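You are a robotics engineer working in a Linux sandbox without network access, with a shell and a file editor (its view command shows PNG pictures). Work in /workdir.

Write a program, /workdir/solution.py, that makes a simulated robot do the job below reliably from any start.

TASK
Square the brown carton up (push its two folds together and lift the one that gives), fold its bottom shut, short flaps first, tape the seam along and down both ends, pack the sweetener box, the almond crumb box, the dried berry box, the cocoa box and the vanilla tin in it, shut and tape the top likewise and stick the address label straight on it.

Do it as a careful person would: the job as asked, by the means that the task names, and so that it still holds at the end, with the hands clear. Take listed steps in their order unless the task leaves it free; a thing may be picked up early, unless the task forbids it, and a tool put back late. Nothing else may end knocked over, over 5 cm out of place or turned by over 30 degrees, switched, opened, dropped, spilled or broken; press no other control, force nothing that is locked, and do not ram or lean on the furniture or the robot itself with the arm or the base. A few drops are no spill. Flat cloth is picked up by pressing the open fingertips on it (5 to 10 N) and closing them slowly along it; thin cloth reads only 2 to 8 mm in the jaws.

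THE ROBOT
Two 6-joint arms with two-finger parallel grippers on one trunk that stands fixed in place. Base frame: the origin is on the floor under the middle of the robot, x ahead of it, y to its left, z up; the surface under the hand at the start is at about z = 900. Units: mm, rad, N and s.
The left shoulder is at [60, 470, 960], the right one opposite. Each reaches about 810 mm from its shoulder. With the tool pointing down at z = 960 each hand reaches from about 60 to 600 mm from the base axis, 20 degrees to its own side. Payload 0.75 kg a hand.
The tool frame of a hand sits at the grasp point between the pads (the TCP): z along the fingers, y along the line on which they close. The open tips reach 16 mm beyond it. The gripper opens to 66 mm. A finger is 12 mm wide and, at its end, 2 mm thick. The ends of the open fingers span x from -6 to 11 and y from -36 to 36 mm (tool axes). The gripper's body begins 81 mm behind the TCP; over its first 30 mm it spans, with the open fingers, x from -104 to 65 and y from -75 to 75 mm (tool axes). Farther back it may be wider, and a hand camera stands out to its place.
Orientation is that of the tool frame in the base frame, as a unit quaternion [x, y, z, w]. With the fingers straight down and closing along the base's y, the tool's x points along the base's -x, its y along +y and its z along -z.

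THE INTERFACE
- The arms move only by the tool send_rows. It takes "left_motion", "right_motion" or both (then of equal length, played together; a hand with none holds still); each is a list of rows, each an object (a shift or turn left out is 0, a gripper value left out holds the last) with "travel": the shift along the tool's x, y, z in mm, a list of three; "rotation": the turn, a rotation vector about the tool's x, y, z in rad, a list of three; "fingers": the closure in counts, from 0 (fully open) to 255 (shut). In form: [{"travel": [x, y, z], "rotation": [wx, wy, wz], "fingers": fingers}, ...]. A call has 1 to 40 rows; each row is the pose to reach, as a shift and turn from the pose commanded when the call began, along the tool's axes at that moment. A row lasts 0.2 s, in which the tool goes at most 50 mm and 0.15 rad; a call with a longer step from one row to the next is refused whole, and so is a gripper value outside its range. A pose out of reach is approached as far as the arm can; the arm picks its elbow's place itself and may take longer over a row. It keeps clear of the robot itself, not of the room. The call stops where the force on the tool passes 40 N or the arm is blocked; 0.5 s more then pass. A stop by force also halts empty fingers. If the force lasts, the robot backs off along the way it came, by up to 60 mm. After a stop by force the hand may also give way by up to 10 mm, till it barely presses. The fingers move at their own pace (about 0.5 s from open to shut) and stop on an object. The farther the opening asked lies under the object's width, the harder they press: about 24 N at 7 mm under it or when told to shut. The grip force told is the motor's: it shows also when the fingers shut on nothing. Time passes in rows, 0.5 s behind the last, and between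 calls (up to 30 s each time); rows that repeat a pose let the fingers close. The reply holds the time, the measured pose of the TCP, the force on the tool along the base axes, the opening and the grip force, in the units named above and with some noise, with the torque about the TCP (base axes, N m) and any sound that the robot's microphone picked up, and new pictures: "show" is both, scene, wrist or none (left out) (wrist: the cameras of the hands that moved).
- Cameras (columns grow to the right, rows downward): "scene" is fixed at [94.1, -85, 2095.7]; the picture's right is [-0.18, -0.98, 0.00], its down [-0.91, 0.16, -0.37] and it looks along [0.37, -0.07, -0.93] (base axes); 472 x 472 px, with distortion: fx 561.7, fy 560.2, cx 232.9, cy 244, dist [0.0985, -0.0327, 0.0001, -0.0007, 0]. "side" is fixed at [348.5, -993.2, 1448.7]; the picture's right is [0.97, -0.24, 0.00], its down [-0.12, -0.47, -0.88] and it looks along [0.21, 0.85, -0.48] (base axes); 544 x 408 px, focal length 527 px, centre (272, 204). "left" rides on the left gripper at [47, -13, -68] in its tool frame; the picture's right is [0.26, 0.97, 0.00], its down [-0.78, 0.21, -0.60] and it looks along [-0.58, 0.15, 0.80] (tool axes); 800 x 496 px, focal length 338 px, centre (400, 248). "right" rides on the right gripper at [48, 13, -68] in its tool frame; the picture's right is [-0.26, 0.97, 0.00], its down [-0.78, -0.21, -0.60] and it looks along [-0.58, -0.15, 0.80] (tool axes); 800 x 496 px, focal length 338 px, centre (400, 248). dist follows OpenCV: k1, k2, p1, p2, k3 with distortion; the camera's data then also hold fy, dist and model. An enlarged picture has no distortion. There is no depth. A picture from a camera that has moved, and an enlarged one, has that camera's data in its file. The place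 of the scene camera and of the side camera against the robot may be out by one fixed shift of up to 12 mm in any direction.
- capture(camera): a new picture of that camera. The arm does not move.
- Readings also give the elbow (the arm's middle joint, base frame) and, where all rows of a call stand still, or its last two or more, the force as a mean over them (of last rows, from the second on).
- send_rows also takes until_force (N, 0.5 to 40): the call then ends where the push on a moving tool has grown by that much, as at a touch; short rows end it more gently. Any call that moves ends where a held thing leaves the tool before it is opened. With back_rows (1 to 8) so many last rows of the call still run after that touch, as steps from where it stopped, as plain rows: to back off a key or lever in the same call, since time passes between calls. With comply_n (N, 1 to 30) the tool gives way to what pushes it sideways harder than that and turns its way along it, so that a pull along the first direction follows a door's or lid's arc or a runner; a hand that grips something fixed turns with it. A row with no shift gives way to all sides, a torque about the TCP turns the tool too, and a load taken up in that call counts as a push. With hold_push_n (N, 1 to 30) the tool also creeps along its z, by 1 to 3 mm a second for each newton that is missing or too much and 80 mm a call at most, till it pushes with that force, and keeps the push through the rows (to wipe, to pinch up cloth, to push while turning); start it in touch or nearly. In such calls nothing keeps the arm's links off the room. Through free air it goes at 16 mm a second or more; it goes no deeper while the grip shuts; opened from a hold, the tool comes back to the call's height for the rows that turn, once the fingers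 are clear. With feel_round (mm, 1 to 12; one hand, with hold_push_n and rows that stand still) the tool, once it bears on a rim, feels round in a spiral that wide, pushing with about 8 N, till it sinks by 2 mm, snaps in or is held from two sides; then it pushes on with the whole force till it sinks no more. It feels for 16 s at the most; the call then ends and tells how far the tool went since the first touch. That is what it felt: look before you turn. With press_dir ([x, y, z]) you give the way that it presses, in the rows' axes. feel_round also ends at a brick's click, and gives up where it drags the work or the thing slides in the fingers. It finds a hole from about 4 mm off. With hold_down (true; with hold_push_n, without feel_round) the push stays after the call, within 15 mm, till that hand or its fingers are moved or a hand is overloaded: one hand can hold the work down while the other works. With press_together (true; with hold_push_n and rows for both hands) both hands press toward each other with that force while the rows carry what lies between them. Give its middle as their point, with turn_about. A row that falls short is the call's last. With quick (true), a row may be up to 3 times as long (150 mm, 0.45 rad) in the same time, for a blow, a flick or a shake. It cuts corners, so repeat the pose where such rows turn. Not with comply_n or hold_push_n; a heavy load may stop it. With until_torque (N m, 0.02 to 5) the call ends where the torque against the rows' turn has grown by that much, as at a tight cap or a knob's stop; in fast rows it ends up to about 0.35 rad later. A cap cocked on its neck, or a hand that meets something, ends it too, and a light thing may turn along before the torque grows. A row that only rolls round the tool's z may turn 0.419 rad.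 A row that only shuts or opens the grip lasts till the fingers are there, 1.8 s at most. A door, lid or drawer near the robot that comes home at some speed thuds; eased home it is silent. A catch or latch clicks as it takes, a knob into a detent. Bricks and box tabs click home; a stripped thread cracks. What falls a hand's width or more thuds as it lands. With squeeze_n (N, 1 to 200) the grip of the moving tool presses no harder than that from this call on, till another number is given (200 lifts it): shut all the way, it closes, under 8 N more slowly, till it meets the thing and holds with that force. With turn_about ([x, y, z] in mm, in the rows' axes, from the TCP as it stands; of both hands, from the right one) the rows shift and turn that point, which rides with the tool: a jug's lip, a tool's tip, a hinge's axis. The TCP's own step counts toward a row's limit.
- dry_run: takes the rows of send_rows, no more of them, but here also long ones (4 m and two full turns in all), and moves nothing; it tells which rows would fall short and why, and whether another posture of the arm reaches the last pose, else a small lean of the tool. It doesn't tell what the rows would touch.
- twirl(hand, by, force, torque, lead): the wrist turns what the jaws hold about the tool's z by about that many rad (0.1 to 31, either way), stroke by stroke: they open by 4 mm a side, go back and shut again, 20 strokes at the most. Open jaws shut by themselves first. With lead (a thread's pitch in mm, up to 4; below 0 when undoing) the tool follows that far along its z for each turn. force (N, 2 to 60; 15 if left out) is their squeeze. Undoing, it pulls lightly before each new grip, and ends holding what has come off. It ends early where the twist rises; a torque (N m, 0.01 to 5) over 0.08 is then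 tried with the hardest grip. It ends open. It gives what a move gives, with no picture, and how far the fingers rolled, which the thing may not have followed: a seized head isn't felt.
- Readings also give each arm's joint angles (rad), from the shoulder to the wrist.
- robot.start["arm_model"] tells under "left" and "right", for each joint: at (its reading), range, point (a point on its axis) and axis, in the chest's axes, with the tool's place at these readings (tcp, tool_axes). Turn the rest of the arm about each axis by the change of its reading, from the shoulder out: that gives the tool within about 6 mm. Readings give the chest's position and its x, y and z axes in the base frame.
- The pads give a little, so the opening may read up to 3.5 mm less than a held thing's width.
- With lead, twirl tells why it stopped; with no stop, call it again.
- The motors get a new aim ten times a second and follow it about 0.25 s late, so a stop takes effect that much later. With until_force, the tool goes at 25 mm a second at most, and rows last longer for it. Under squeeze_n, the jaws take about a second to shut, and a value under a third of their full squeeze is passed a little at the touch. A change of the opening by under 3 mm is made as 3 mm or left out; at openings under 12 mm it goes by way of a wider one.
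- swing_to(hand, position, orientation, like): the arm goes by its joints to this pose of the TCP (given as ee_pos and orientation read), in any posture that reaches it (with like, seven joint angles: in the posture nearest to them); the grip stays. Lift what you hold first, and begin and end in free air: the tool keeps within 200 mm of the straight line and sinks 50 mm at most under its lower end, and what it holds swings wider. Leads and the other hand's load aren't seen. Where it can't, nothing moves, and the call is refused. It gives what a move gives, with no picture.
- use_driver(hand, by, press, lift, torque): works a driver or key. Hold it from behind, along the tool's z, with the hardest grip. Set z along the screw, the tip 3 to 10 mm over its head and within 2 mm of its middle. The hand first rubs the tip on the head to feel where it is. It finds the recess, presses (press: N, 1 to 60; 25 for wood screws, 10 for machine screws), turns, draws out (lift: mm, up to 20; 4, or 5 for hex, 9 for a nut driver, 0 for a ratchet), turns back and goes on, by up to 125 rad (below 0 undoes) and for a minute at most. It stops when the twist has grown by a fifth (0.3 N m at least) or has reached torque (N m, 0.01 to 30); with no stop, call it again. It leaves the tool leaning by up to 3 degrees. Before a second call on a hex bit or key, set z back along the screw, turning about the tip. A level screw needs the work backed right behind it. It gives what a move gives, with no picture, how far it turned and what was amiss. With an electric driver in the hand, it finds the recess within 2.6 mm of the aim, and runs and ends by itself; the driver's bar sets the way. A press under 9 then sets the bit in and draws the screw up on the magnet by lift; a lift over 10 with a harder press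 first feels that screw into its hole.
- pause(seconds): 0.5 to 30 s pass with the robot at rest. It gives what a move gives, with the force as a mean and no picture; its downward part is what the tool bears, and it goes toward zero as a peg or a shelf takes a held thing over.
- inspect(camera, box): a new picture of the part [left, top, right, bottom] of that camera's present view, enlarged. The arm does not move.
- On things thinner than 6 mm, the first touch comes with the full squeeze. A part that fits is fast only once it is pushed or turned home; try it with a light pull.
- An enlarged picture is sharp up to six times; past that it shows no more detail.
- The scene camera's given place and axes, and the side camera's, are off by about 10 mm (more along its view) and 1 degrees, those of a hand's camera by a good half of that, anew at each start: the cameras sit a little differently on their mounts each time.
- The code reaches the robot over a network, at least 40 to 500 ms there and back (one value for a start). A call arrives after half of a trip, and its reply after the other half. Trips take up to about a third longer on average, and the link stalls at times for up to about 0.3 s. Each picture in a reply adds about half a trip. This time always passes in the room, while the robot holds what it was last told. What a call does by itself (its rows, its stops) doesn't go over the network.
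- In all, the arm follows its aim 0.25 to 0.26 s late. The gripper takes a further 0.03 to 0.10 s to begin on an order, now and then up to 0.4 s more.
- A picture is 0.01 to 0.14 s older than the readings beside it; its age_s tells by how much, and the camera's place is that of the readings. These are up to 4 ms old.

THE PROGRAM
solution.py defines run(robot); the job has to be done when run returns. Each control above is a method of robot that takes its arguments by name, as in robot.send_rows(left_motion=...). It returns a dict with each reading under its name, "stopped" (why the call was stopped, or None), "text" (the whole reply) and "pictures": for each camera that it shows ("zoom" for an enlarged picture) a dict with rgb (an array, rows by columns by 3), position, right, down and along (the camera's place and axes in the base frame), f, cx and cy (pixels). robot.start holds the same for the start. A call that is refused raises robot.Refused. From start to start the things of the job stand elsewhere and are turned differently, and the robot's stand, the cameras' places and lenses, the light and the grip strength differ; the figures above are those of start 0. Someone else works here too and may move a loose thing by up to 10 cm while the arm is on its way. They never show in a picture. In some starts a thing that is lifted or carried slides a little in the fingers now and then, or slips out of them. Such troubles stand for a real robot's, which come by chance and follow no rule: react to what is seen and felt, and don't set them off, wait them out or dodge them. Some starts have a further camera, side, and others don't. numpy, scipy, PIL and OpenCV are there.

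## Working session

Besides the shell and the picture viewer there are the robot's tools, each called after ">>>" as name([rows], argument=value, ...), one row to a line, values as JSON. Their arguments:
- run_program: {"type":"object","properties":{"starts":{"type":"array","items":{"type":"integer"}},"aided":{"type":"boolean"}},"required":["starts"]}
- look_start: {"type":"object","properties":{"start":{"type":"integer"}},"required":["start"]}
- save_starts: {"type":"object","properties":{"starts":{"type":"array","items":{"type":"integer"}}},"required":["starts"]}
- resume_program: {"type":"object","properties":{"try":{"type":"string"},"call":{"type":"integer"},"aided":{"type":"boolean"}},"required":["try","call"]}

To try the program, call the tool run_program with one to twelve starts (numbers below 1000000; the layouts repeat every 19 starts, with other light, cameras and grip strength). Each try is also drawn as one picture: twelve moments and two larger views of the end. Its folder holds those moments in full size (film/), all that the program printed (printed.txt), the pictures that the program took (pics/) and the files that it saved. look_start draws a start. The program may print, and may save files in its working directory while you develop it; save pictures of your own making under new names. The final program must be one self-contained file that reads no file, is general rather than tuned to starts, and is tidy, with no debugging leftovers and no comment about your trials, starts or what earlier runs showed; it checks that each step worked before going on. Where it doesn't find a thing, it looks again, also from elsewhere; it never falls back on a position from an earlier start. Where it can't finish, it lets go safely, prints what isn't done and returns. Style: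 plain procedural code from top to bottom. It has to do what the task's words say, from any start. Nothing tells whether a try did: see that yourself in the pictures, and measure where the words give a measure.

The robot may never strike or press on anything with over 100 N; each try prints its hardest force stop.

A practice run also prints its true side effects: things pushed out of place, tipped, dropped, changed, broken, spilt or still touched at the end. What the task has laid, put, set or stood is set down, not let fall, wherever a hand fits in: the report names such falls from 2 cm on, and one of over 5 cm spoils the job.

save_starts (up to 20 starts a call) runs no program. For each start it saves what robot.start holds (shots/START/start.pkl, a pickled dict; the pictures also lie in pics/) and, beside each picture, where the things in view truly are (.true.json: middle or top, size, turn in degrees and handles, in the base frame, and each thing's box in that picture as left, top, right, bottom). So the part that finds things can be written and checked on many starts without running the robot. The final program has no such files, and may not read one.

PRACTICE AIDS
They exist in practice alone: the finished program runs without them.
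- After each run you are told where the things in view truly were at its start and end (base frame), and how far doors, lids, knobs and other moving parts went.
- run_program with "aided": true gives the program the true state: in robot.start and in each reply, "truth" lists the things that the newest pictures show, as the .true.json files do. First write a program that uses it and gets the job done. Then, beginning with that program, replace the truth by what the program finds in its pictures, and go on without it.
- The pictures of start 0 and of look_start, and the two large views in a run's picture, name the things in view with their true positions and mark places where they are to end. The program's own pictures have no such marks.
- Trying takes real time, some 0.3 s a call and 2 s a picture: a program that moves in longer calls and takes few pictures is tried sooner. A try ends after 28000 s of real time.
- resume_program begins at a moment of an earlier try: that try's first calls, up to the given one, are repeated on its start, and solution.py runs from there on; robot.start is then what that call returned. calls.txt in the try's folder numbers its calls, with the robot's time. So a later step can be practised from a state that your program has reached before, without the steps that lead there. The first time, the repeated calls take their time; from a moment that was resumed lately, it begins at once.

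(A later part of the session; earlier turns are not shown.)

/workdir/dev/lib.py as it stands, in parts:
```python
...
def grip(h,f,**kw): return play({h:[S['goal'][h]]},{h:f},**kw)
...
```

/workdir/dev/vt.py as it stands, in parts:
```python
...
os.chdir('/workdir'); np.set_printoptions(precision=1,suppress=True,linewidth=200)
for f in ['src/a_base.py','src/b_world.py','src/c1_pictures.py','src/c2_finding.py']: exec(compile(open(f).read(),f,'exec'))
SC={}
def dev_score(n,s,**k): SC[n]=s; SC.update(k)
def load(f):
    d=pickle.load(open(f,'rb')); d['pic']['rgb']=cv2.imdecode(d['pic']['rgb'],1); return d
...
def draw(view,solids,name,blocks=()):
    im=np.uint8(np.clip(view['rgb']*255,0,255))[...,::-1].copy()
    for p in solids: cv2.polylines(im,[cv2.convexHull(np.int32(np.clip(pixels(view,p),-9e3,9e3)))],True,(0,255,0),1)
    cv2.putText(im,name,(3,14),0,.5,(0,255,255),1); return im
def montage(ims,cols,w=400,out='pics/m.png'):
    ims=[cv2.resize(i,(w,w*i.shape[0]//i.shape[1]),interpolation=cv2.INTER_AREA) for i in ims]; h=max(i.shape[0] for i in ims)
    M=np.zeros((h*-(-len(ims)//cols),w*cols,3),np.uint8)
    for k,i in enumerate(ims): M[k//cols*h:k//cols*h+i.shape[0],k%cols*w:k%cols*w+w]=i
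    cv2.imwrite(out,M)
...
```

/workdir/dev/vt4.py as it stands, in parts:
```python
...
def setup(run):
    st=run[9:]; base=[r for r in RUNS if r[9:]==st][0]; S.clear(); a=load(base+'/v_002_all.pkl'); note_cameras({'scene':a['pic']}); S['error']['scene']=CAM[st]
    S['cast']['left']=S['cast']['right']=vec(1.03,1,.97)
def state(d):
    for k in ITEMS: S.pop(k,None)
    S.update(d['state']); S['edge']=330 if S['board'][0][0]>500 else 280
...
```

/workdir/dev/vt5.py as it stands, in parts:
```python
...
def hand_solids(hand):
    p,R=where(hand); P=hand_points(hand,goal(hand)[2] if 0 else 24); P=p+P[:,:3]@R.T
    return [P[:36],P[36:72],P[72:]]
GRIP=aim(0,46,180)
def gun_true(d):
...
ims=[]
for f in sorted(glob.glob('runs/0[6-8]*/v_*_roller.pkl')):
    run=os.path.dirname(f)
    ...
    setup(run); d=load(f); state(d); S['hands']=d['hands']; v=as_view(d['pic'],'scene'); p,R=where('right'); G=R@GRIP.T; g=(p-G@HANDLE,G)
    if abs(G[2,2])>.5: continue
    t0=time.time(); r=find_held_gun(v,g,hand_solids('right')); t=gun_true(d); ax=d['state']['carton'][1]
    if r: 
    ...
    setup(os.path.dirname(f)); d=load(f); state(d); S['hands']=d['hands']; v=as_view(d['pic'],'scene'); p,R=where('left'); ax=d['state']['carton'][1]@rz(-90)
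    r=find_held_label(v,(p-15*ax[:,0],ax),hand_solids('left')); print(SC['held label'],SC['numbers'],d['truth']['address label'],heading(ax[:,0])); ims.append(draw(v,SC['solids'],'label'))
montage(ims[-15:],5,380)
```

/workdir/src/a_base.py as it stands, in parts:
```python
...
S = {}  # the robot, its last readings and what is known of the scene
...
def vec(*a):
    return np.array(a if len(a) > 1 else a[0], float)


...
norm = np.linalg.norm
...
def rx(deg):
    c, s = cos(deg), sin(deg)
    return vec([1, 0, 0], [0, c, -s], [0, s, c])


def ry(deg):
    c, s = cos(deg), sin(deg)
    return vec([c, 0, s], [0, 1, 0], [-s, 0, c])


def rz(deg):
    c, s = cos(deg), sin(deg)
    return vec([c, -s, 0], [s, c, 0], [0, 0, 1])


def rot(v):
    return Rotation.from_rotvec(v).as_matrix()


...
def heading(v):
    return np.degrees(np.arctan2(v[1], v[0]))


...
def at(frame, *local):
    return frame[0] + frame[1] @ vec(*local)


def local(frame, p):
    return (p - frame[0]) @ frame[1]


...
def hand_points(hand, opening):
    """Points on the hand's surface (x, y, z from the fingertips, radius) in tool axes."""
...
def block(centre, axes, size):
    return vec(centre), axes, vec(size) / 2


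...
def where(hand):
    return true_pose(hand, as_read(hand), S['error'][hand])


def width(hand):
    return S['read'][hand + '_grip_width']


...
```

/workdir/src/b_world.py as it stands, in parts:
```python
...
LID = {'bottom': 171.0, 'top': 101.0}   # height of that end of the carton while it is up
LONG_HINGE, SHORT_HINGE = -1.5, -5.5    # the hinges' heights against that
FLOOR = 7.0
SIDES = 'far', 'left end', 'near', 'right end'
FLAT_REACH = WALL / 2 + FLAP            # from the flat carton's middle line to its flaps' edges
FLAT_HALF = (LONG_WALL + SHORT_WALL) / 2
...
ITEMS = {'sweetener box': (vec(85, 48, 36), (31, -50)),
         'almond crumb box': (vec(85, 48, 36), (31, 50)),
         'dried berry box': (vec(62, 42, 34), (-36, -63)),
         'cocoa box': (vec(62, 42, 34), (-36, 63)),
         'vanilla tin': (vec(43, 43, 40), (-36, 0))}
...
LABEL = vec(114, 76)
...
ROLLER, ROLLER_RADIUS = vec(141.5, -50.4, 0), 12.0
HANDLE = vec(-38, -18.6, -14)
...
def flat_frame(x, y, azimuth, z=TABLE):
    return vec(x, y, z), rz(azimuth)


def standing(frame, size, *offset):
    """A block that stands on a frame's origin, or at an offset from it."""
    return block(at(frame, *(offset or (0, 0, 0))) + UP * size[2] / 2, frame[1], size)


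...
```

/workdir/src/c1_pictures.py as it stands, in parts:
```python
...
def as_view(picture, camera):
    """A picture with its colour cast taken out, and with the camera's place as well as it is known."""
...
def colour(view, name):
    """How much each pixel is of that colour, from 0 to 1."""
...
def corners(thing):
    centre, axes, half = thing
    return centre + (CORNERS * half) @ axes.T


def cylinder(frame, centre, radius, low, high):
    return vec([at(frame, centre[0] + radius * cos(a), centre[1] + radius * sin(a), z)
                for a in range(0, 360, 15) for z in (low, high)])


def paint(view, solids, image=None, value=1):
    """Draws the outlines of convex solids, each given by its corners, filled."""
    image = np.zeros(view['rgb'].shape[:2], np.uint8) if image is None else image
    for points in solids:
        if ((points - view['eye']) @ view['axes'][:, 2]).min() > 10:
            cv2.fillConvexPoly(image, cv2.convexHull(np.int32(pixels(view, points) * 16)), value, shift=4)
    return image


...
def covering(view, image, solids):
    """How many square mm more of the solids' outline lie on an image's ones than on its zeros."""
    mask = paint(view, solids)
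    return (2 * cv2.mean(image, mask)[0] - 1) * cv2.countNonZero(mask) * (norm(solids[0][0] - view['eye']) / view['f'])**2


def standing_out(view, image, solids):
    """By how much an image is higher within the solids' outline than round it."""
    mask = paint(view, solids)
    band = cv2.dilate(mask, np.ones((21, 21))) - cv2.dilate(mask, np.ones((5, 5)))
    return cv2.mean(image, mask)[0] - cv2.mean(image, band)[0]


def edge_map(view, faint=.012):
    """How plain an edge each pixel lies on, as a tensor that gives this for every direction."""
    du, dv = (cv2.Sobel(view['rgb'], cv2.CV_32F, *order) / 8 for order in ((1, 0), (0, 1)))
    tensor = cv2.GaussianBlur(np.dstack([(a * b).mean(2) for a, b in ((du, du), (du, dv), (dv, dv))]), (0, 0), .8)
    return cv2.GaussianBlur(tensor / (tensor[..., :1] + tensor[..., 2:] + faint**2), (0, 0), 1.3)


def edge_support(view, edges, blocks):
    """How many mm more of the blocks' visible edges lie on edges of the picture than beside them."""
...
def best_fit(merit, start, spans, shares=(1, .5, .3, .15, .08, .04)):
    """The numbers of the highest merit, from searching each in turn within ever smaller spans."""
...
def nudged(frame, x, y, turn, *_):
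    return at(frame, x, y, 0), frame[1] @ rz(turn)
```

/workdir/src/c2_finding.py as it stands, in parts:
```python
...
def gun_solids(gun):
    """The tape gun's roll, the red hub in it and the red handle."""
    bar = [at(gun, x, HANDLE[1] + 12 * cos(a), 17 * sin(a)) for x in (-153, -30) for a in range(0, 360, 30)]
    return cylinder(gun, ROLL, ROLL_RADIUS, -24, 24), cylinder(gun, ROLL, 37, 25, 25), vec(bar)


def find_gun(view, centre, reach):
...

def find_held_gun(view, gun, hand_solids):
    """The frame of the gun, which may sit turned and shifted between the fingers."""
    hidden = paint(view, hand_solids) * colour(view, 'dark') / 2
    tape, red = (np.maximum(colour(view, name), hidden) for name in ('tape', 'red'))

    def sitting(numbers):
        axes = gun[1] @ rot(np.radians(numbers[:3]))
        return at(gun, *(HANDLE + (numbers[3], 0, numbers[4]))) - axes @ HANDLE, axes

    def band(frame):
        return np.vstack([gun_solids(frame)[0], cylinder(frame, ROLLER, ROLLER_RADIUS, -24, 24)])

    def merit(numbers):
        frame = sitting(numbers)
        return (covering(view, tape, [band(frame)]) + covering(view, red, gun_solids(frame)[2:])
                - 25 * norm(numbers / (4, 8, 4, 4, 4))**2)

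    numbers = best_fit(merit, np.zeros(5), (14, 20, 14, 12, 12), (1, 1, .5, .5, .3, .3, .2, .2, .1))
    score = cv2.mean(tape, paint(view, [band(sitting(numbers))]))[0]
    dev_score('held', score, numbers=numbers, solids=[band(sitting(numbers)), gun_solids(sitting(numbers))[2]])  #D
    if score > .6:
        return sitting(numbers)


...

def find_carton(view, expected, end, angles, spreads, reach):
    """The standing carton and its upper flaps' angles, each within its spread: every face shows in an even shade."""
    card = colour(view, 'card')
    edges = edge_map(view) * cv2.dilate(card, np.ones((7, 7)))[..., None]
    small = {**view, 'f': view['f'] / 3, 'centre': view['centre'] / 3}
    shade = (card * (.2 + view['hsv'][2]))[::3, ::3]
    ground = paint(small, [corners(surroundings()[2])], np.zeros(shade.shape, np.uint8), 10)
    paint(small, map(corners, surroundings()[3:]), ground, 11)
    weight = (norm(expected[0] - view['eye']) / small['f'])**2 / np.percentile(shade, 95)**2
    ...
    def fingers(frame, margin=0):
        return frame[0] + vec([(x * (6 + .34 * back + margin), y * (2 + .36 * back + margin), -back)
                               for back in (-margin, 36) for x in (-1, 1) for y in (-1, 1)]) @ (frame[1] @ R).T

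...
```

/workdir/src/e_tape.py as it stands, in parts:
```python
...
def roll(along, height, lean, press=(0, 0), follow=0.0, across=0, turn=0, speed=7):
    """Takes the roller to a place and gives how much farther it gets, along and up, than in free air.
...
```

View /workdir/pics/m.png

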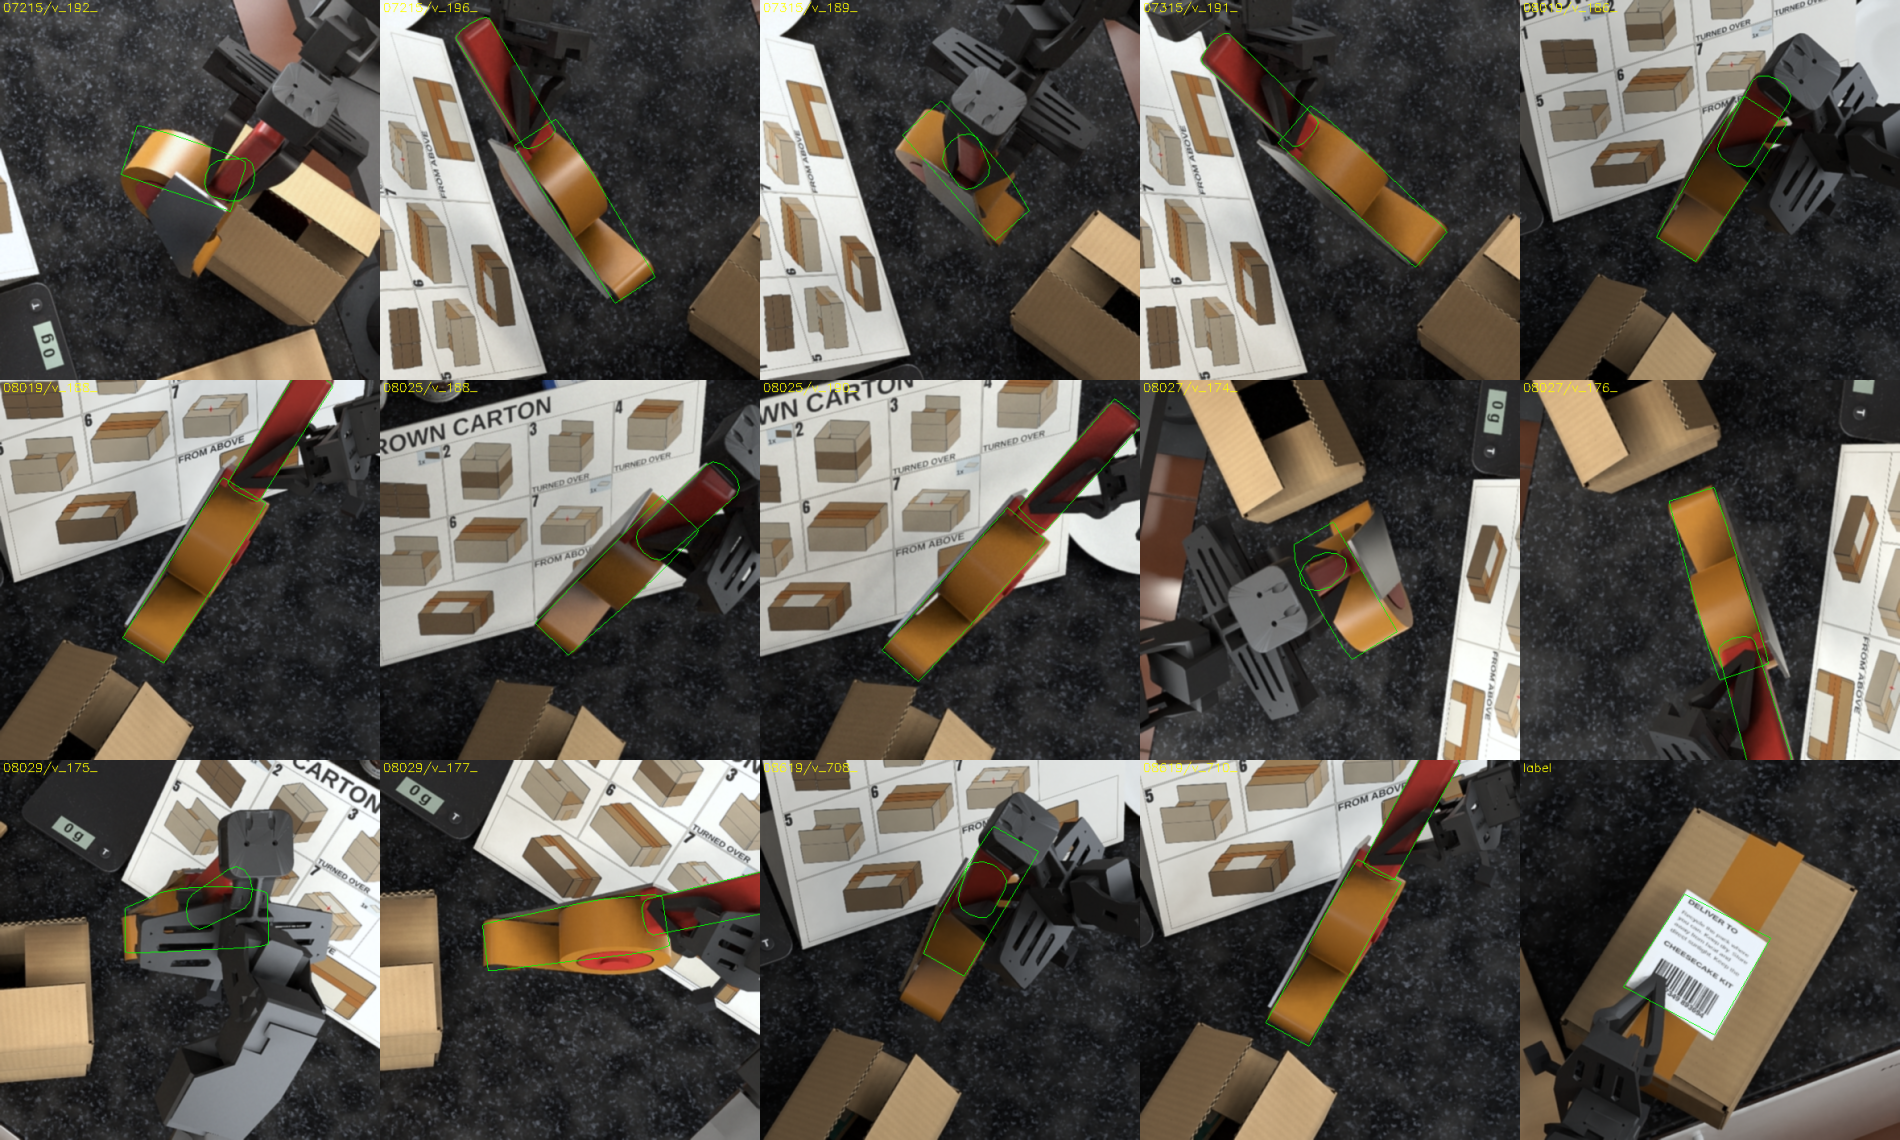

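```bash
cd /workdir; python3 - <<'E'
p='src/c2_finding.py'; s=open(p).read()
a=s.index('def find_held_gun'); b=s.index('def find_carton')
s=s[:a]+'''def behind_hand(view, hand):
    """One half where a hand hides the scene, as that tells nothing either way."""
    p, R = where(hand)
    points = p + hand_points(hand, width(hand) + 10)[:, :3] @ R.T
    return paint(view, np.split(points, (36, 72))) * colour(view, 'dark') / 2


def find_held_gun(view, gun):
    """The frame of the gun, which may sit turned and shifted between the fingers."""
    red = np.maximum(colour(view, 'red'), behind_hand(view, 'right'))
    tape = np.max([colour(view, 'tape'), .6 * colour(view, 'card'), np.minimum(red, .5)], 0)

    def sitting(numbers):
        axes = gun[1] @ rot(np.radians(numbers[:3]))
        return at(gun, *(HANDLE + (numbers[3], 0, numbers[4]))) - axes @ HANDLE, axes

    def band(frame):
        return np.vstack([gun_solids(frame)[0], cylinder(frame, ROLLER, ROLLER_RADIUS, -24, 24)])

    def merit(numbers):
        frame = sitting(numbers)
        return (covering(view, tape, [band(frame)]) + covering(view, red, gun_solids(frame)[2:])
                - 25 * norm(numbers / (4, 8, 4, 2.5, 4))**2)

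    numbers = best_fit(merit, np.zeros(5), (14, 20, 14, 8, 12), (1, 1, .5, .5, .3, .3, .2, .2, .1))
    score = cv2.mean(tape, paint(view, [band(sitting(numbers))]))[0]
    dev_score('held', score, numbers=numbers, solids=[band(sitting(numbers)), gun_solids(sitting(numbers))[2]])  #D
    if score > .5:
        return sitting(numbers)


def find_held_label(view, grip):
    """The frame of the label's held end, from which it hangs along the x axis."""
    image = cv2.morphologyEx(colour(view, 'white'), cv2.MORPH_CLOSE, np.ones((11, 11)))
    image, edges = np.maximum(image, behind_hand(view, 'left')), edge_map({**view, 'rgb': cv2.merge([image] * 3)})

    def sheet(numbers):
        middle, axes = nudged((at(grip, *ry(35)[:, 0] * LABEL[0] / 2), grip[1]), *numbers)
        return block(middle, axes @ ry(numbers[3]) @ rx(numbers[4]), (*LABEL, .8))

    def merit(numbers):
        return covering(view, image, [corners(sheet(numbers))]) + 3 * edge_support(view, edges, [sheet(numbers)]) - numbers[4]**2

    numbers = best_fit(merit, (0, 0, 0, 35, 0), (20, 25, 16, 25, 8), (1, 1, .5, .3, .3, .15, .15, .08))
    middle, axes, half = sheet(numbers)
    score = standing_out(view, image, [corners(sheet(numbers))])
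    dev_score('held label', score, numbers=numbers, solids=[corners(sheet(numbers))])  #D
    if score > .55:
        return middle - half[0] * axes[:, 0], nudged(grip, *numbers)[1]


def find_item_ahead(name, view, frame):
    """An item just ahead of the open fingers, in that hand's picture."""
    size, image = ITEMS[name][0], np.maximum(colour(view, name), .7 * colour(view, 'pale'))
    image = np.maximum(image, .7 * cv2.morphologyEx(image, cv2.MORPH_CLOSE, np.ones((25, 25))))

    def solid(numbers):
        moved = nudged(frame, *numbers)
        return [cylinder(moved, (0, 0), size[0] / 2, 30, size[2]) if size[0] == size[1] else corners(standing(moved, size))]

    numbers = best_fit(lambda n: covering(view, image, solid(n)), (0, 0, 0), (20, 25, 20 * (size[0] > size[1])), (1, .4, .2, .1))
    score = standing_out(view, image, solid(numbers))
    dev_score('ahead', score, numbers=numbers, solids=solid(numbers))  #D
    if score > .4:
        return nudged(frame, *numbers)


def bare_places(view, carton, end):
    """Where along the seam no tape is seen."""
    image = np.maximum(colour(view, 'tape'), colour(view, 'pale'))
    return [along for along in SEAM if cv2.mean(image, paint(view, [corners(standing(carton, (16, 10, 1), 0, along, LID[end]))]))[0] < .5]


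'''+s[b:]
open(p,'w').write(s)
p='src/b_world.py'; s=open(p).read()
s=s.replace("FLOOR = 7.0\n","FLOOR = 7.0\nSEAM = range(-95, 100, 10)\n")
open(p,'w').write(s)
s=open('dev/vt5.py').read()
s=s.replace(",hand_solids('right')","").replace(",hand_solids('left')","").replace("GRIP=aim","def width(h): return 22*(h=='right')\nGRIP=aim",1).replace("if abs(G[2,2])>.5: continue","if abs(G[2,2])>.5 or abs(G[2,0])>.9: continue")
s=s.replace("montage(ims[-15:],5,380)","""ims=ims[-4:]
for f in sorted(glob.glob('runs/08*/v_*_wrist.pkl')):
    setup(os.path.dirname(f)); d=load(f); state(d); S['hands']=d['hands']; v=as_view(d['pic'],d['hand']); n=d['name']; t0=time.time()
    if n in ITEMS:
        t=d['truth'][n]; g=flat_frame(*t['centre'][:2],t['yaw']+90,t['centre'][2]-ITEMS[n][0][2]/2); g=(g[0],rz(heading(where(d['hand'])[1][:,2]))) if 'tin' in n else g
        r=find_item_ahead(n,v,g); print(f[5:],d['hand'],n,'%.2f'%SC['ahead'],SC['numbers'],'%.1fs'%(time.time()-t0)); ims.append(draw(v,SC['solids'],n))
    if n=='gun':
        t=d['truth']['red tape gun']; g=flat_frame(*t['centre'][:2],t['yaw'],929); r=find_gun(v,g[0],110); print(f[5:],'%.2f'%SC['gun'],err(r,g,360),'%.1fs'%(time.time()-t0)); ims.append(draw(v,gun_solids(r or g),n))
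montage(ims,6,320)""")
open('dev/vt5.py','w').write(s)
E
python3 dev/vt5.py
```

```text
063_start0/v_175_roller.pkl 0.82 [-0.7 -1.3 -5.4  8.3  7.2] prior [ 7. -3. 18.] err [-4. 14. 22.] [ 2.  5. -2.] rot [7. 1. 1.] 1.1s
063_start10/v_168_roller.pkl 0.79 [ 0.   4.7 -2.9  1.2  4. ] prior [-10.  -6. -13.] err [ 1. -0. -8.] [-1.  1. -1.] rot [-1.  1.  2.] 1.0s
064_start0/v_191_roller.pkl 0.75 [ 9.3  1.3 -3.9  2.9  7.6] prior [-7. -3. 10.] err [-4.  9. 17.] [-2.  1. -1.] rot [ 7.  3. -4.] 1.1s
064_start1/v_152_roller.pkl 0.82 [ 1.   5.3 -1.9  4.7  4. ] prior [-12.  -7.  -1.] err [ 1.  0. -1.] [1. 0. 0.] rot [ 0.  1. -1.] 1.2s
064_start10/v_173_roller.pkl 0.79 [ 4.2  8.  -2.1  0.9  1.1] prior [-22.  -5. -21.] err [  3.  -1. -11.] [ 0.  1. -0.] rot [-0.  3. -3.] 1.1s
064_start15/v_167_roller.pkl 0.57 [24.7 -4.7  4.2  5.1  8. ] prior [ 7.  0. 19.] err [-1. -2.  8.] [-2. -3.  1.] rot [  2.  16. -22.] 1.1s
065_start0/v_175_roller.pkl 0.82 [ 0.2  4.   2.7 15.7  1.6] prior [-17.  -2.   9.] err [ 2.  1. -2.] [ 2.  2. -0.] rot [-0.  2. -1.] 1.1s
065_start10/v_175_roller.pkl 0.87 [-1.   5.1  0.7  4.7  3.6] prior [ -7.  -1. -19.] err [  6.  -3. -19.] [-1.  2. -1.] rot [-5.  1.  0.] 1.1s
065_start15/v_171_roller.pkl 0.84 [10.7 -0.3  1.1  8.3 10. ] prior [ 4. -8. 20.] err [-1. -0. 14.] [-2. -2.  0.] rot [ 1. 10. -4.] 1.2s
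065_start6/v_178_roller.pkl 0.84 [ 3.7  4.   0.9  8.2 -0.5] prior [-24. -22.  17.] err [ -8. -15.  13.] [ -4. -17.   2.] rot [-2. -2.  1.] 1.1s
065_start7/v_197_roller.pkl 0.69 [11.2 -0.1  3.4  4.6 11.9] prior [ -3. -12.  23.] err [ -6. -10.  11.] [ -6. -11.   2.] rot [ 4. 11. -5.] 1.1s
071_start15/v_175_roller.pkl 0.58 [22.1 -2.7 -0.2  4.8 10.8] prior [ 5. -8. 23.] err [ 1. -1. 22.] [-1. -2.  0.] rot [ 10.  17. -12.] 1.1s
072_start15/v_188_roller.pkl 0.78 [-3.3  4.7  3.1 -7.1  8.8] prior [-11.  -6. -19.] err [-8. -3. -7.] [-8. -4. -0.] rot [ 0.  3. -1.] 1.1s
072_start15/v_196_roller.pkl 0.68 [15.2  1.3  2.9  7.5  8.4] prior [-4. -1. 20.] err [1. 1. 9.] [ 0. -0.  0.] rot [  5.  13. -11.] 1.0s
073_start15/v_191_roller.pkl 0.81 [ 8.8  0.   2.5  8.5 10.4] prior [ 8. -2. 15.] err [2. 1. 4.] [ 1.  0. -0.] rot [-1.  7. -7.] 1.0s
080_start19/v_188_roller.pkl 0.92 [-2.2  0.7  1.5  3.7 -0.9] prior [-5.  1.  5.] err [-2.  0. -2.] [-3.  1. -1.] rot [-1. -1.  1.] 1.1s
080_start25/v_190_roller.pkl 0.92 [ -0.9  10.   -2.   13.5 -11.1] prior [-44.  -4.  14.] err [-1.  5. 11.] [ 0. -1.  0.] rot [ 0. -6.  5.] 1.1s
080_start27/v_176_roller.pkl 0.80 [ 5.6 10.7  0.4  0.4  0.8] prior [-34.  -0.  -8.] err [  1.  -0. -12.] [ 2. -1. -0.] rot [-1.  6. -5.] 1.0s
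080_start29/v_177_roller.pkl 0.85 [ 0.5  9.3 -1.9  0.1  0.8] prior [-29.  -3. -14.] err [  0.   1. -12.] [-3.  2. -1.] rot [-1. -0.  0.] 1.0s
086_start19/v_710_roller.pkl 0.90 [-1.4  2.  -0.5  4.   0.8] prior [-8. -1.  7.] err [-4.  3.  5.] [-3.  1. -1.] rot [ 2. -1.  1.] 1.1s
0.9222701087357422 [ 0.   1.2  1.9 27.9  8.9] {'name': 'address label', 'centre': [423.0, -157.0, 1054.0], 'size': [76.0, 114.0, 0.0], 'yaw': -143.0, 'tilt': 33, 'foot_top_z': [1023.0, 1084.0]} -50.13457089920043
080_start19/v_176_wrist.pkl 0.57  11  -3  0.2 0.3s
080_start25/v_179_wrist.pkl 0.59   1 -10 -2.0 0.3s
080_start27/v_166_wrist.pkl 0.70   1   5  2.2 0.3s
080_start29/v_167_wrist.pkl 0.62  -2  -2  2.3 0.4s
083_start19/v_316_wrist.pkl left sweetener box 0.34 [32.4 16.2 34. ] 0.0s
083_start19/v_343_wrist.pkl right sweetener box 0.76 [-14.3   0.5   1.2] 0.0s
083_start19/v_369_wrist.pkl right almond crumb box 0.20 [-26.    6.5 -13.1] 0.0s
083_start19/v_396_wrist.pkl right almond crumb box 0.71 [-15.5   1.7   0.9] 0.0s
085_start19/v_320_wrist.pkl left sweetener box 0.32 [33.2 11.3 25.5] 0.0s
085_start19/v_347_wrist.pkl right sweetener box 0.77 [-13.9   1.2   0. ] 0.0s
085_start19/v_377_wrist.pkl right almond crumb box 0.30 [34.  -7.5 -1.5] 0.0s
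085_start19/v_393_wrist.pkl right almond crumb box 0.20 [-27.9  -1.7  -7.6] 0.0s
085_start19/v_419_wrist.pkl right almond crumb box 0.69 [-15.9   1.2   0.9] 0.0s
085_start19/v_446_wrist.pkl left dried berry box 0.74 [11.2  5.   2.5] 0.0s
085_start19/v_473_wrist.pkl right dried berry box 0.55 [7.9 0.  0.5] 0.0s
085_start19/v_499_wrist.pkl left cocoa box 0.77 [11.2  6.   2.1] 0.0s
085_start19/v_522_wrist.pkl right cocoa box 0.83 [-12.7  -1.    0.1] 0.0s
085_start19/v_549_wrist.pkl right vanilla tin 0.71 [-4.8  0.   0. ] 0.0s
085_start19/v_575_wrist.pkl right vanilla tin 0.58 [-4.4  1.7  0. ] 0.0s
086_start19/v_698_wrist.pkl 0.58  15   2  1.4 0.3sTraceback (most recent call last):
  File "/workdir/dev/vt5.py", line 30, in <module>
    setup(os.path.dirname(f)); d=load(f); state(d); S['hands']=d['hands']; v=as_view(d['pic'],d['hand']); n=d['name']; t0=time.time()
                                          ~~~~~^^^
  File "<string>", line 8, in state
KeyError: 'board'
```

View /workdir/pics/m.png

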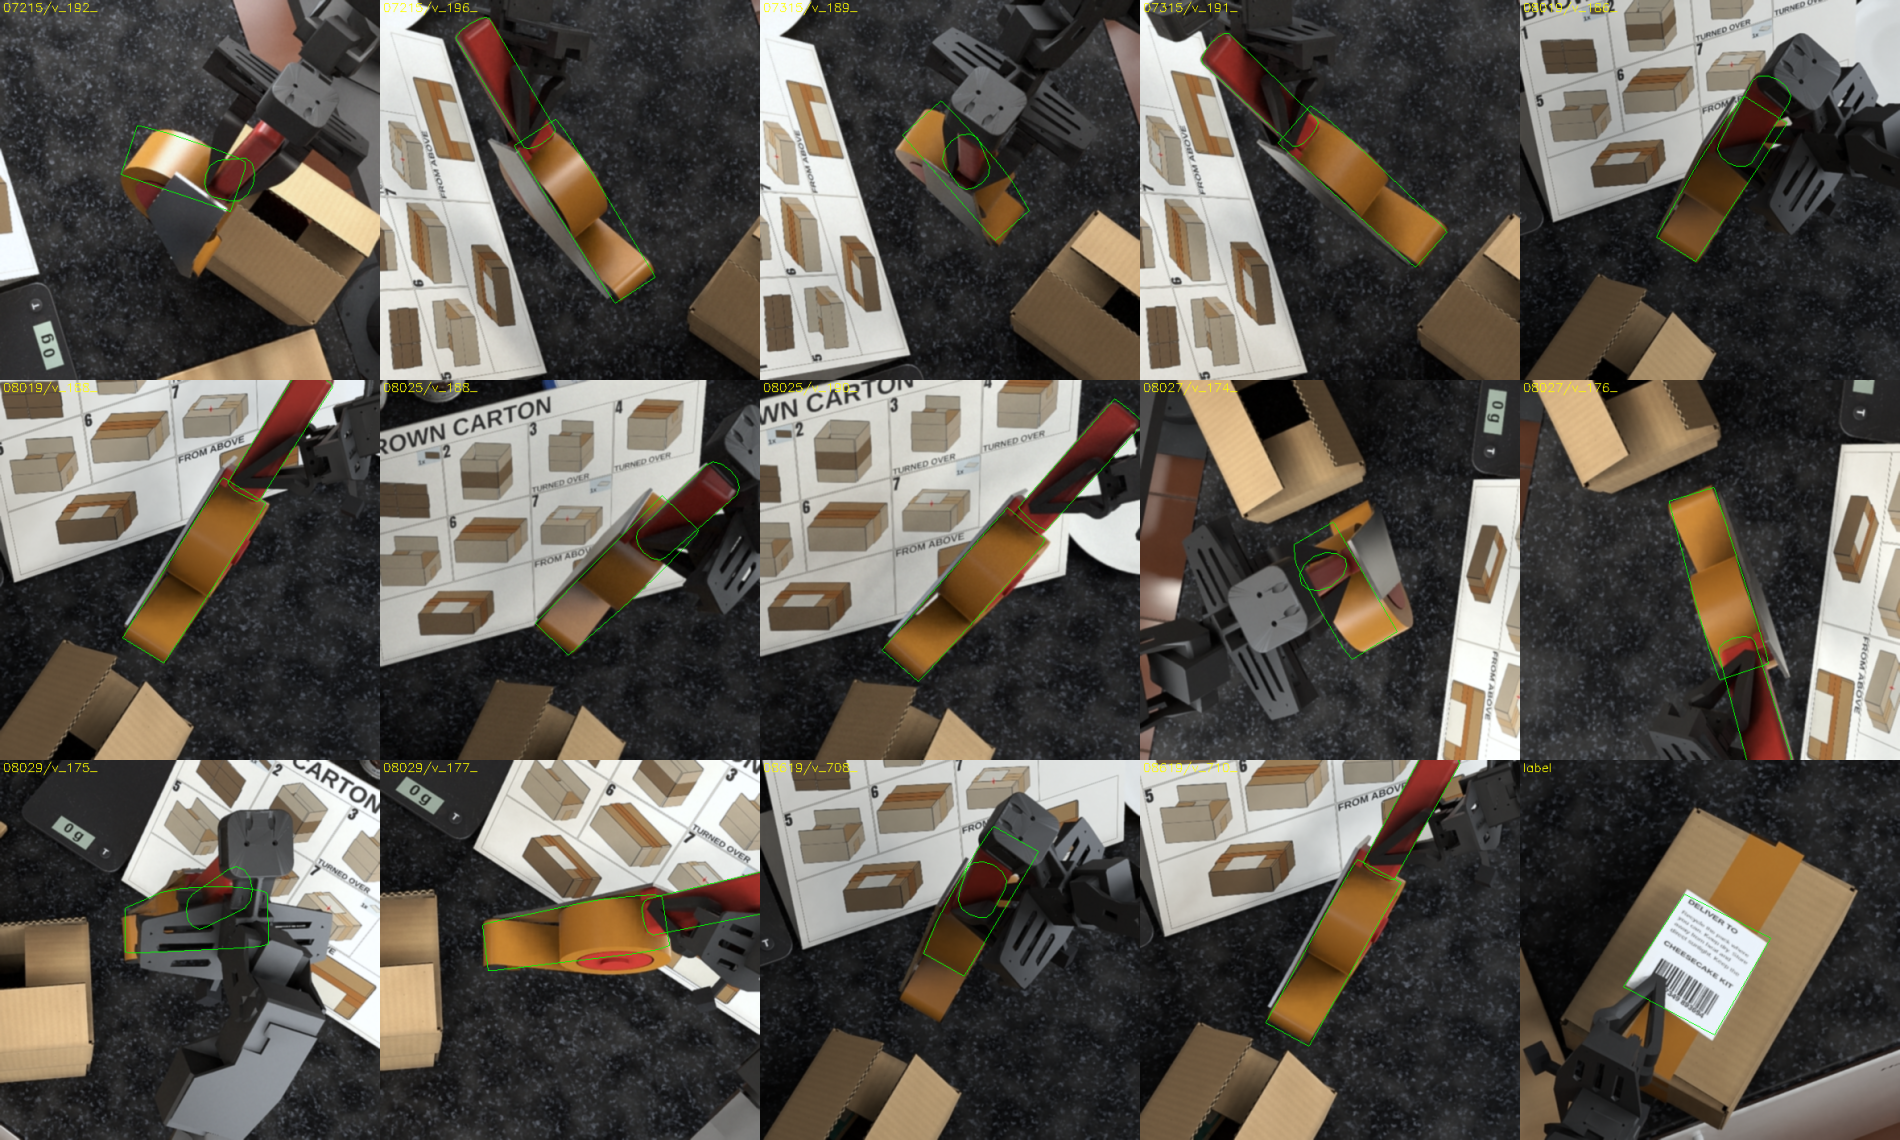

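```bash
cd /workdir; python3 - <<'E'
p='src/c2_finding.py'; s=open(p).read()
s=s.replace("numbers / (4, 8, 4, 2.5, 4)","numbers / (2, 8, 4, 2, 4)")
s=s.replace("best_fit(merit, np.zeros(5), (14, 20, 14, 8, 12)","best_fit(merit, np.zeros(5), (5, 20, 14, 6, 12)")
a=s.index('def find_item_ahead'); b=s.index('def bare_places')
s=s[:a]+'''def find_item_ahead(name, view, frame):
    """An item just ahead of the open fingers, in that hand's picture."""
    def solid(numbers):
        moved = nudged(frame, *numbers)
        return [cylinder(moved, (0, 0), size[0] / 2, 30, size[2]) if size[0] == size[1] else corners(standing(moved, size))]

    size, own = ITEMS[name][0], cv2.morphologyEx(np.uint8(colour(view, name) > .3), cv2.MORPH_OPEN, np.ones((3, 3)))
    count, patches = cv2.connectedComponents(own)
    within = np.bincount(patches[paint(view, solid((0, 0, 0))) > 0], minlength=count) / np.bincount(patches.ravel())
    points = cv2.findNonZero(own * (within > .35)[patches])
    if points is None:
        return None
    image = cv2.fillConvexPoly(np.zeros(own.shape, np.float32), cv2.convexHull(points), 1)
    numbers = best_fit(lambda n: covering(view, image, solid(n)), (0, 0, 0), (20, 25, 20 * (size[0] > size[1])), (1, .4, .2, .1))
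    score = standing_out(view, image, solid(numbers))
    dev_score('ahead', score, numbers=numbers, solids=solid(numbers))  #D
    if score > .6:
        return nudged(frame, *numbers)


'''+s[b:]
open(p,'w').write(s)
E
sed -i "s#runs/08\*/v_\*_wrist#runs/08[0-6]*/v_*_wrist#; s#runs/0\[6-8\]\*/v_\*_roller#runs/0[78]*/v_*_roller#" dev/vt5.py; python3 dev/vt5.py
```

```text
071_start15/v_175_roller.pkl 0.50 [13.3 -1.9 -0.7  6.1 10. ] prior [ 5. -8. 23.] err [-1.  0. 21.] [-3. -1.  0.] rot [ 8. 10. -7.] 1.1s
072_start15/v_188_roller.pkl 0.77 [-2.4  4.4  0.5 -6.4  8.4] prior [-11.  -6. -19.] err [ -9.  -0. -15.] [-7. -3.  0.] rot [ 3.  3. -1.] 1.1s
072_start15/v_196_roller.pkl 0.65 [13.   1.3  2.3  5.7  8.8] prior [-4. -1. 20.] err [-1.  1. 11.] [-2. -1.  0.] rot [ 5. 11. -9.] 1.0s
073_start15/v_191_roller.pkl 0.81 [ 8.6  0.   1.9  6.  10.6] prior [ 8. -2. 15.] err [ 1. -0.  7.] [ 0. -1.  0.] rot [ 0.  7. -7.] 1.1s
080_start19/v_188_roller.pkl 0.92 [-1.4  0.7 -0.5  2.5 -0.4] prior [-5.  1.  5.] err [-3.  3.  4.] [-2.  1. -1.] rot [ 1. -1.  1.] 1.2s
080_start25/v_190_roller.pkl 0.89 [-1.3 10.  -3.1  3.3 -9.2] prior [-44.  -4.  14.] err [-4.  0. 21.] [-3. -8.  4.] rot [ 2. -7.  5.] 1.1s
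080_start27/v_176_roller.pkl 0.79 [ 4.8 10.7  0.   0.1  0.8] prior [-34.  -0.  -8.] err [  1.   0. -11.] [ 1. -0. -0.] rot [-1.  6. -5.] 1.1s
080_start29/v_177_roller.pkl 0.85 [ 0.3  9.3 -1.9 -0.1  1. ] prior [-29.  -3. -14.] err [ -0.   1. -11.] [-3.  2. -1.] rot [-1. -0.  0.] 1.1s
086_start19/v_710_roller.pkl 0.89 [-1.3  2.  -0.   3.   0.8] prior [-8. -1.  7.] err [-4.  2.  4.] [-3. -0. -0.] rot [ 1. -1.  1.] 1.1s
0.9222701087357422 [ 0.   1.2  1.9 27.9  8.9] {'name': 'address label', 'centre': [423.0, -157.0, 1054.0], 'size': [76.0, 114.0, 0.0], 'yaw': -143.0, 'tilt': 33, 'foot_top_z': [1023.0, 1084.0]} -50.13457089920043
080_start19/v_176_wrist.pkl 0.57  11  -3  0.2 0.3s
080_start25/v_179_wrist.pkl 0.59   1 -10 -2.0 0.3s
080_start27/v_166_wrist.pkl 0.70   1   5  2.2 0.3s
080_start29/v_167_wrist.pkl 0.62  -2  -2  2.3 0.3s
083_start19/v_316_wrist.pkl left sweetener box 0.42 [33.2 14.7 34. ] 0.0s
083_start19/v_343_wrist.pkl right sweetener box 0.96 [-13.6   0.5   1.2] 0.0s
083_start19/v_369_wrist.pkl right almond crumb box 0.54 [ 4.3  3.3 34. ] 0.0s
083_start19/v_396_wrist.pkl right almond crumb box 0.97 [-12.7   1.7   1.3] 0.0s
085_start19/v_320_wrist.pkl left sweetener box 0.40 [34.  11.3 31.3] 0.0s
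085_start19/v_347_wrist.pkl right sweetener box 0.97 [-13.1   1.7   1.3] 0.0s
085_start19/v_377_wrist.pkl right almond crumb box 0.44 [32.4 -7.3  1.3] 0.0s
085_start19/v_393_wrist.pkl right almond crumb box 0.52 [18.8 -0.7  4.8] 0.0s
085_start19/v_419_wrist.pkl right almond crumb box 0.96 [-13.5   0.7   0.5] 0.0s
085_start19/v_446_wrist.pkl left dried berry box 0.87 [10.1  5.   1.7] 0.0s
085_start19/v_473_wrist.pkl right dried berry box 0.74 [4.4 0.  0.1] 0.0s
085_start19/v_499_wrist.pkl left cocoa box 0.84 [10.8  5.   1.3] 0.0s
085_start19/v_522_wrist.pkl right cocoa box 0.94 [-12.7  -0.7   2. ] 0.0s
085_start19/v_549_wrist.pkl right vanilla tin 0.89 [-4.8  0.   0. ] 0.0s
085_start19/v_575_wrist.pkl right vanilla tin 0.48 [-6.8  2.2  0. ] 0.0s
086_start19/v_698_wrist.pkl 0.58  15   2  1.4 0.4s
```

View /workdir/pics/m.png

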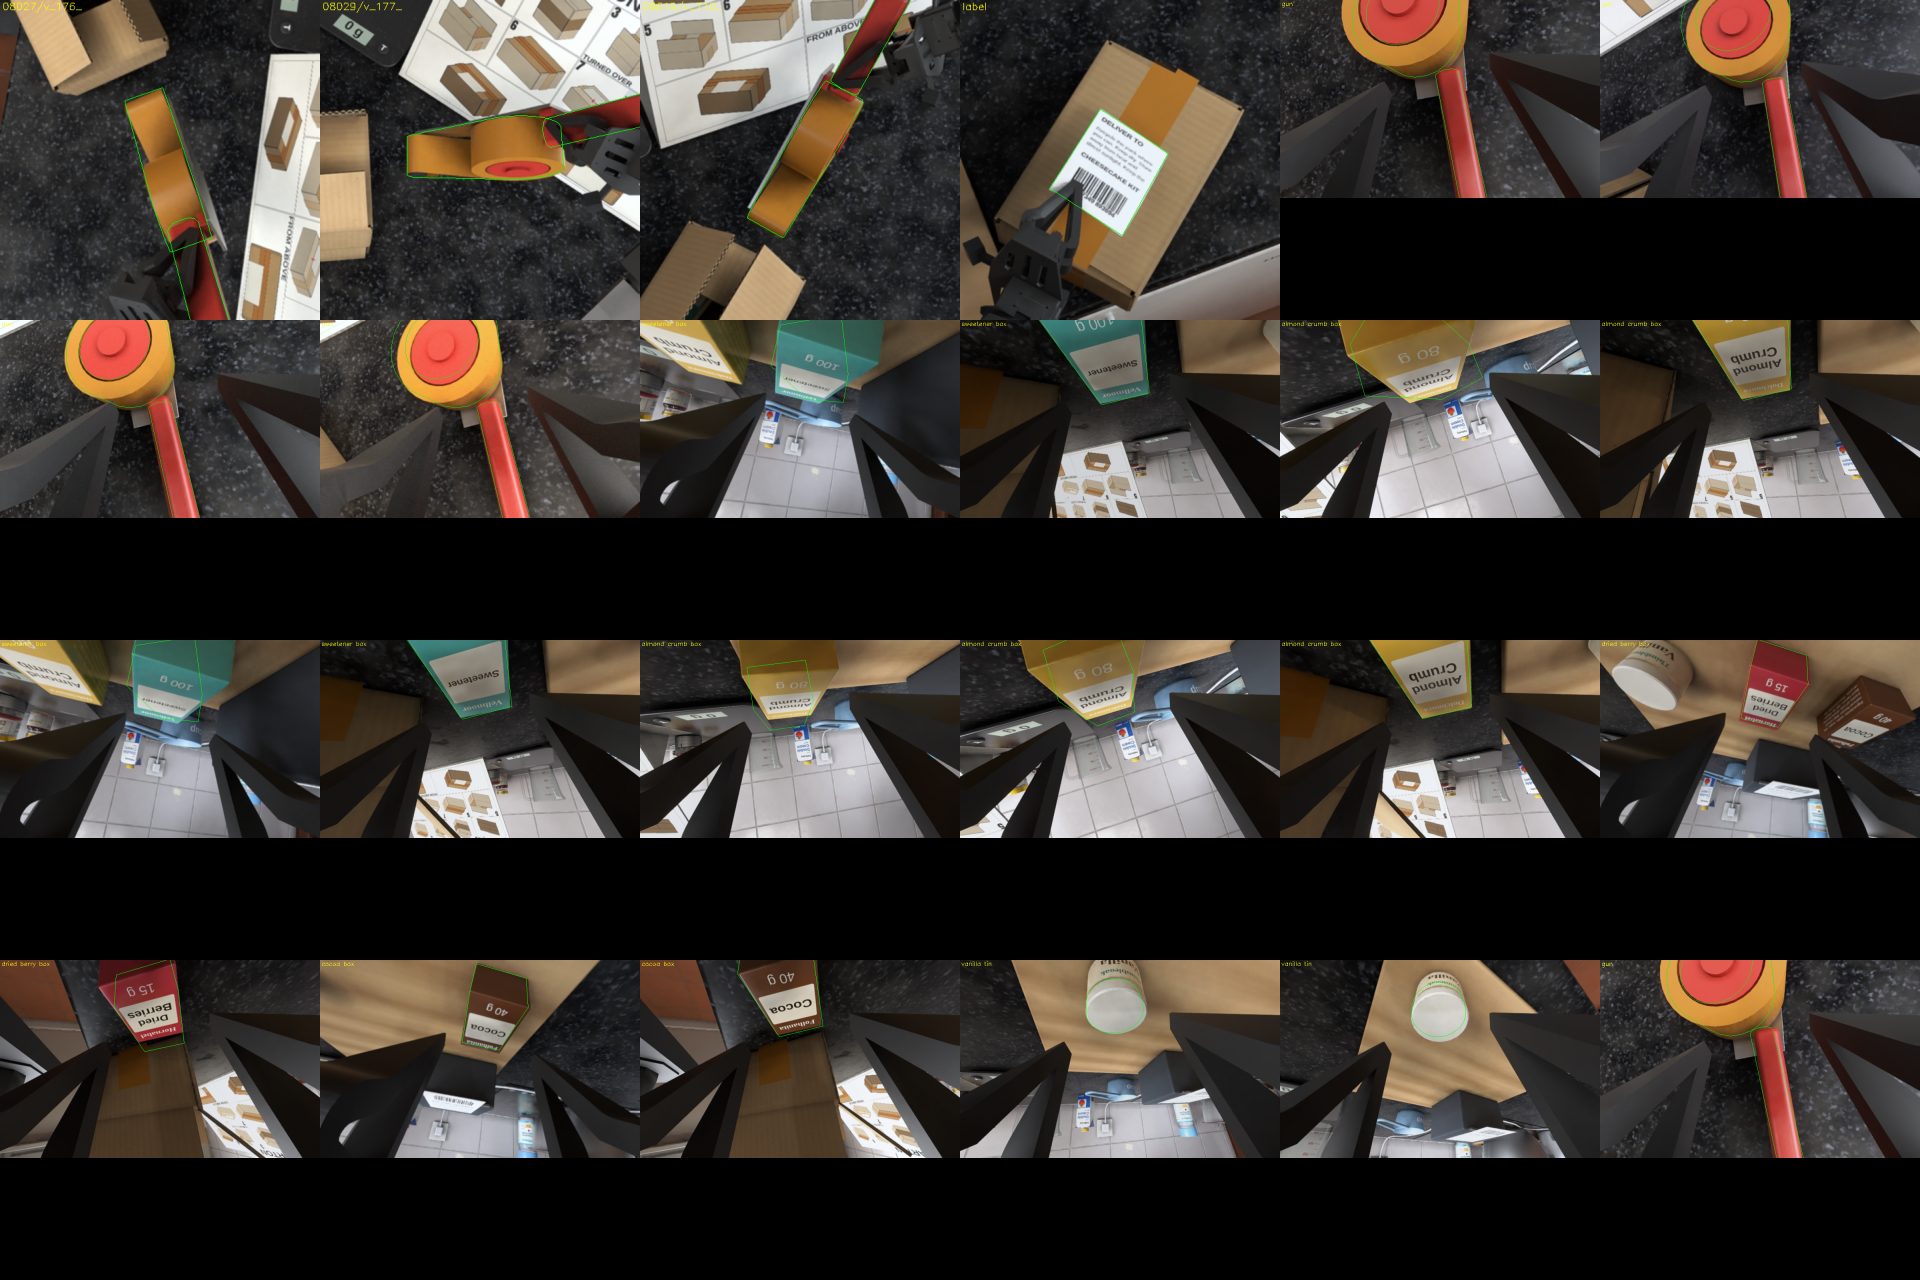

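```bash
cd /workdir; python3 - <<'E'
p='src/c1_pictures.py'; s=open(p).read()
s=s.replace("view['axes'][:, 2]).min() > 10:","view['axes'][:, 2]).mean() > 20:")
open(p,'w').write(s)
p='src/c2_finding.py'; s=open(p).read()
s=s.replace('''        return (covering(view, tape, [band(frame)]) + covering(view, red, gun_solids(frame)[2:])
''','''        plate = covering(view, tape, [band(frame)[::2]]) if local(frame, view['eye'])[2] < -24 else 0
        return (covering(view, tape, [band(frame)]) - plate + covering(view, red, gun_solids(frame)[2:])
''')
open(p,'w').write(s)
E
python3 dev/vt5.py | grep -v "^08._start.*[0-9]s$xx" | cut -c1-170; cat > /tmp/l.py <<'E'
__name__='x'; exec(open('/workdir/dev/vt4.py').read())
f='runs/086_start19/v_794_labelover.pkl'; setup(os.path.dirname(f)); d=load(f); state(d); S['hands']=d['hands']; v=as_view(d['pic'],'scene')
im=np.uint8(cv2.morphologyEx(colour(v,'white'),cv2.MORPH_CLOSE,np.ones((11,11)))>.5); c=max(cv2.findContours(im,0,1)[0],key=cv2.contourArea); q=cv2.approxPolyDP(cv2.convexHull(c),8,True)[:,0]; print(q)
def onp(uv,z):
    r=v['axes']@np.append((uv-v['centre'])/v['f'],1); return v['eye']+r*(z-v['eye'][2])/r[2]
for a,b in zip(q,np.roll(q,1,0)): 
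    for z in(1023,1084): e=onp(a,z)-onp(b,z); print(a,b,z,'%.1f %.1f'%(norm(e),heading(e)))
print(d['truth']['brown carton'],heading(where('left')[1][:,0]),heading(where('left')[1][:,2]),where('left')[1])
r=find_carton(v,S['carton'],'top',vec(90,90,90,90),0,20); print(heading(r[0][1][:,0]))
E
python3 /tmp/l.py
```

```text
runs/071_start15/v_175_roller.pkl 0.4254597444284837
072_start15/v_188_roller.pkl 0.75 [-1.   5.7  1.2 -7.   7.5] prior [-11.  -6. -19.] err [ -3.   0. -13.] [-2. -2. -0.] rot [ 3.  1. -1.] 1.9s
072_start15/v_196_roller.pkl 0.52 [1.7 4.7 0.4 3.1 7.2] prior [-4. -1. 20.] err [ 5.  0. 18.] [ 3. -2. -0.] rot [ 4.  1. -4.] 1.7s
073_start15/v_191_roller.pkl 0.70 [1.7 1.3 0.  4.8 9.4] prior [ 8. -2. 15.] err [ 3.  2. 12.] [ 2.  0. -0.] rot [ 2.  1. -3.] 1.8s
0.9222701087357422 [ 0.   1.2  1.9 27.9  8.9] {'name': 'address label', 'centre': [423.0, -157.0, 1054.0], 'size': [76.0, 114.0, 0.0], 'yaw': -143.0, 'tilt': 33, 'foot_to
[[207 161]
 [306 227]
 [238 348]
 [132 279]]
[207 161] [132 279] 1023 91.3 -52.2
[207 161] [132 279] 1084 86.3 -52.2
[306 227] [207 161] 1023 76.3 -145.6
[306 227] [207 161] 1084 72.0 -145.6
[238 348] [306 227] 1023 89.4 129.7
[238 348] [306 227] 1084 84.4 129.7
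[132 279] [238 348] 1023 79.2 36.0
[132 279] [238 348] 1084 74.8 36.0
{'name': 'brown carton', 'centre': [495.0, -127.0, 950.0], 'size': [210.0, 96.0, 4.0], 'yaw': -51.0, 'tilt': 90, 'foot_top_z': [902.0, 998.0]} 40.204081273317435 -49.73968635882731 [[ 0.8  0.2  0.6]
 [ 0.6 -0.2 -0.7]
 [ 0.   1.  -0.3]]
37.86542910079957
```

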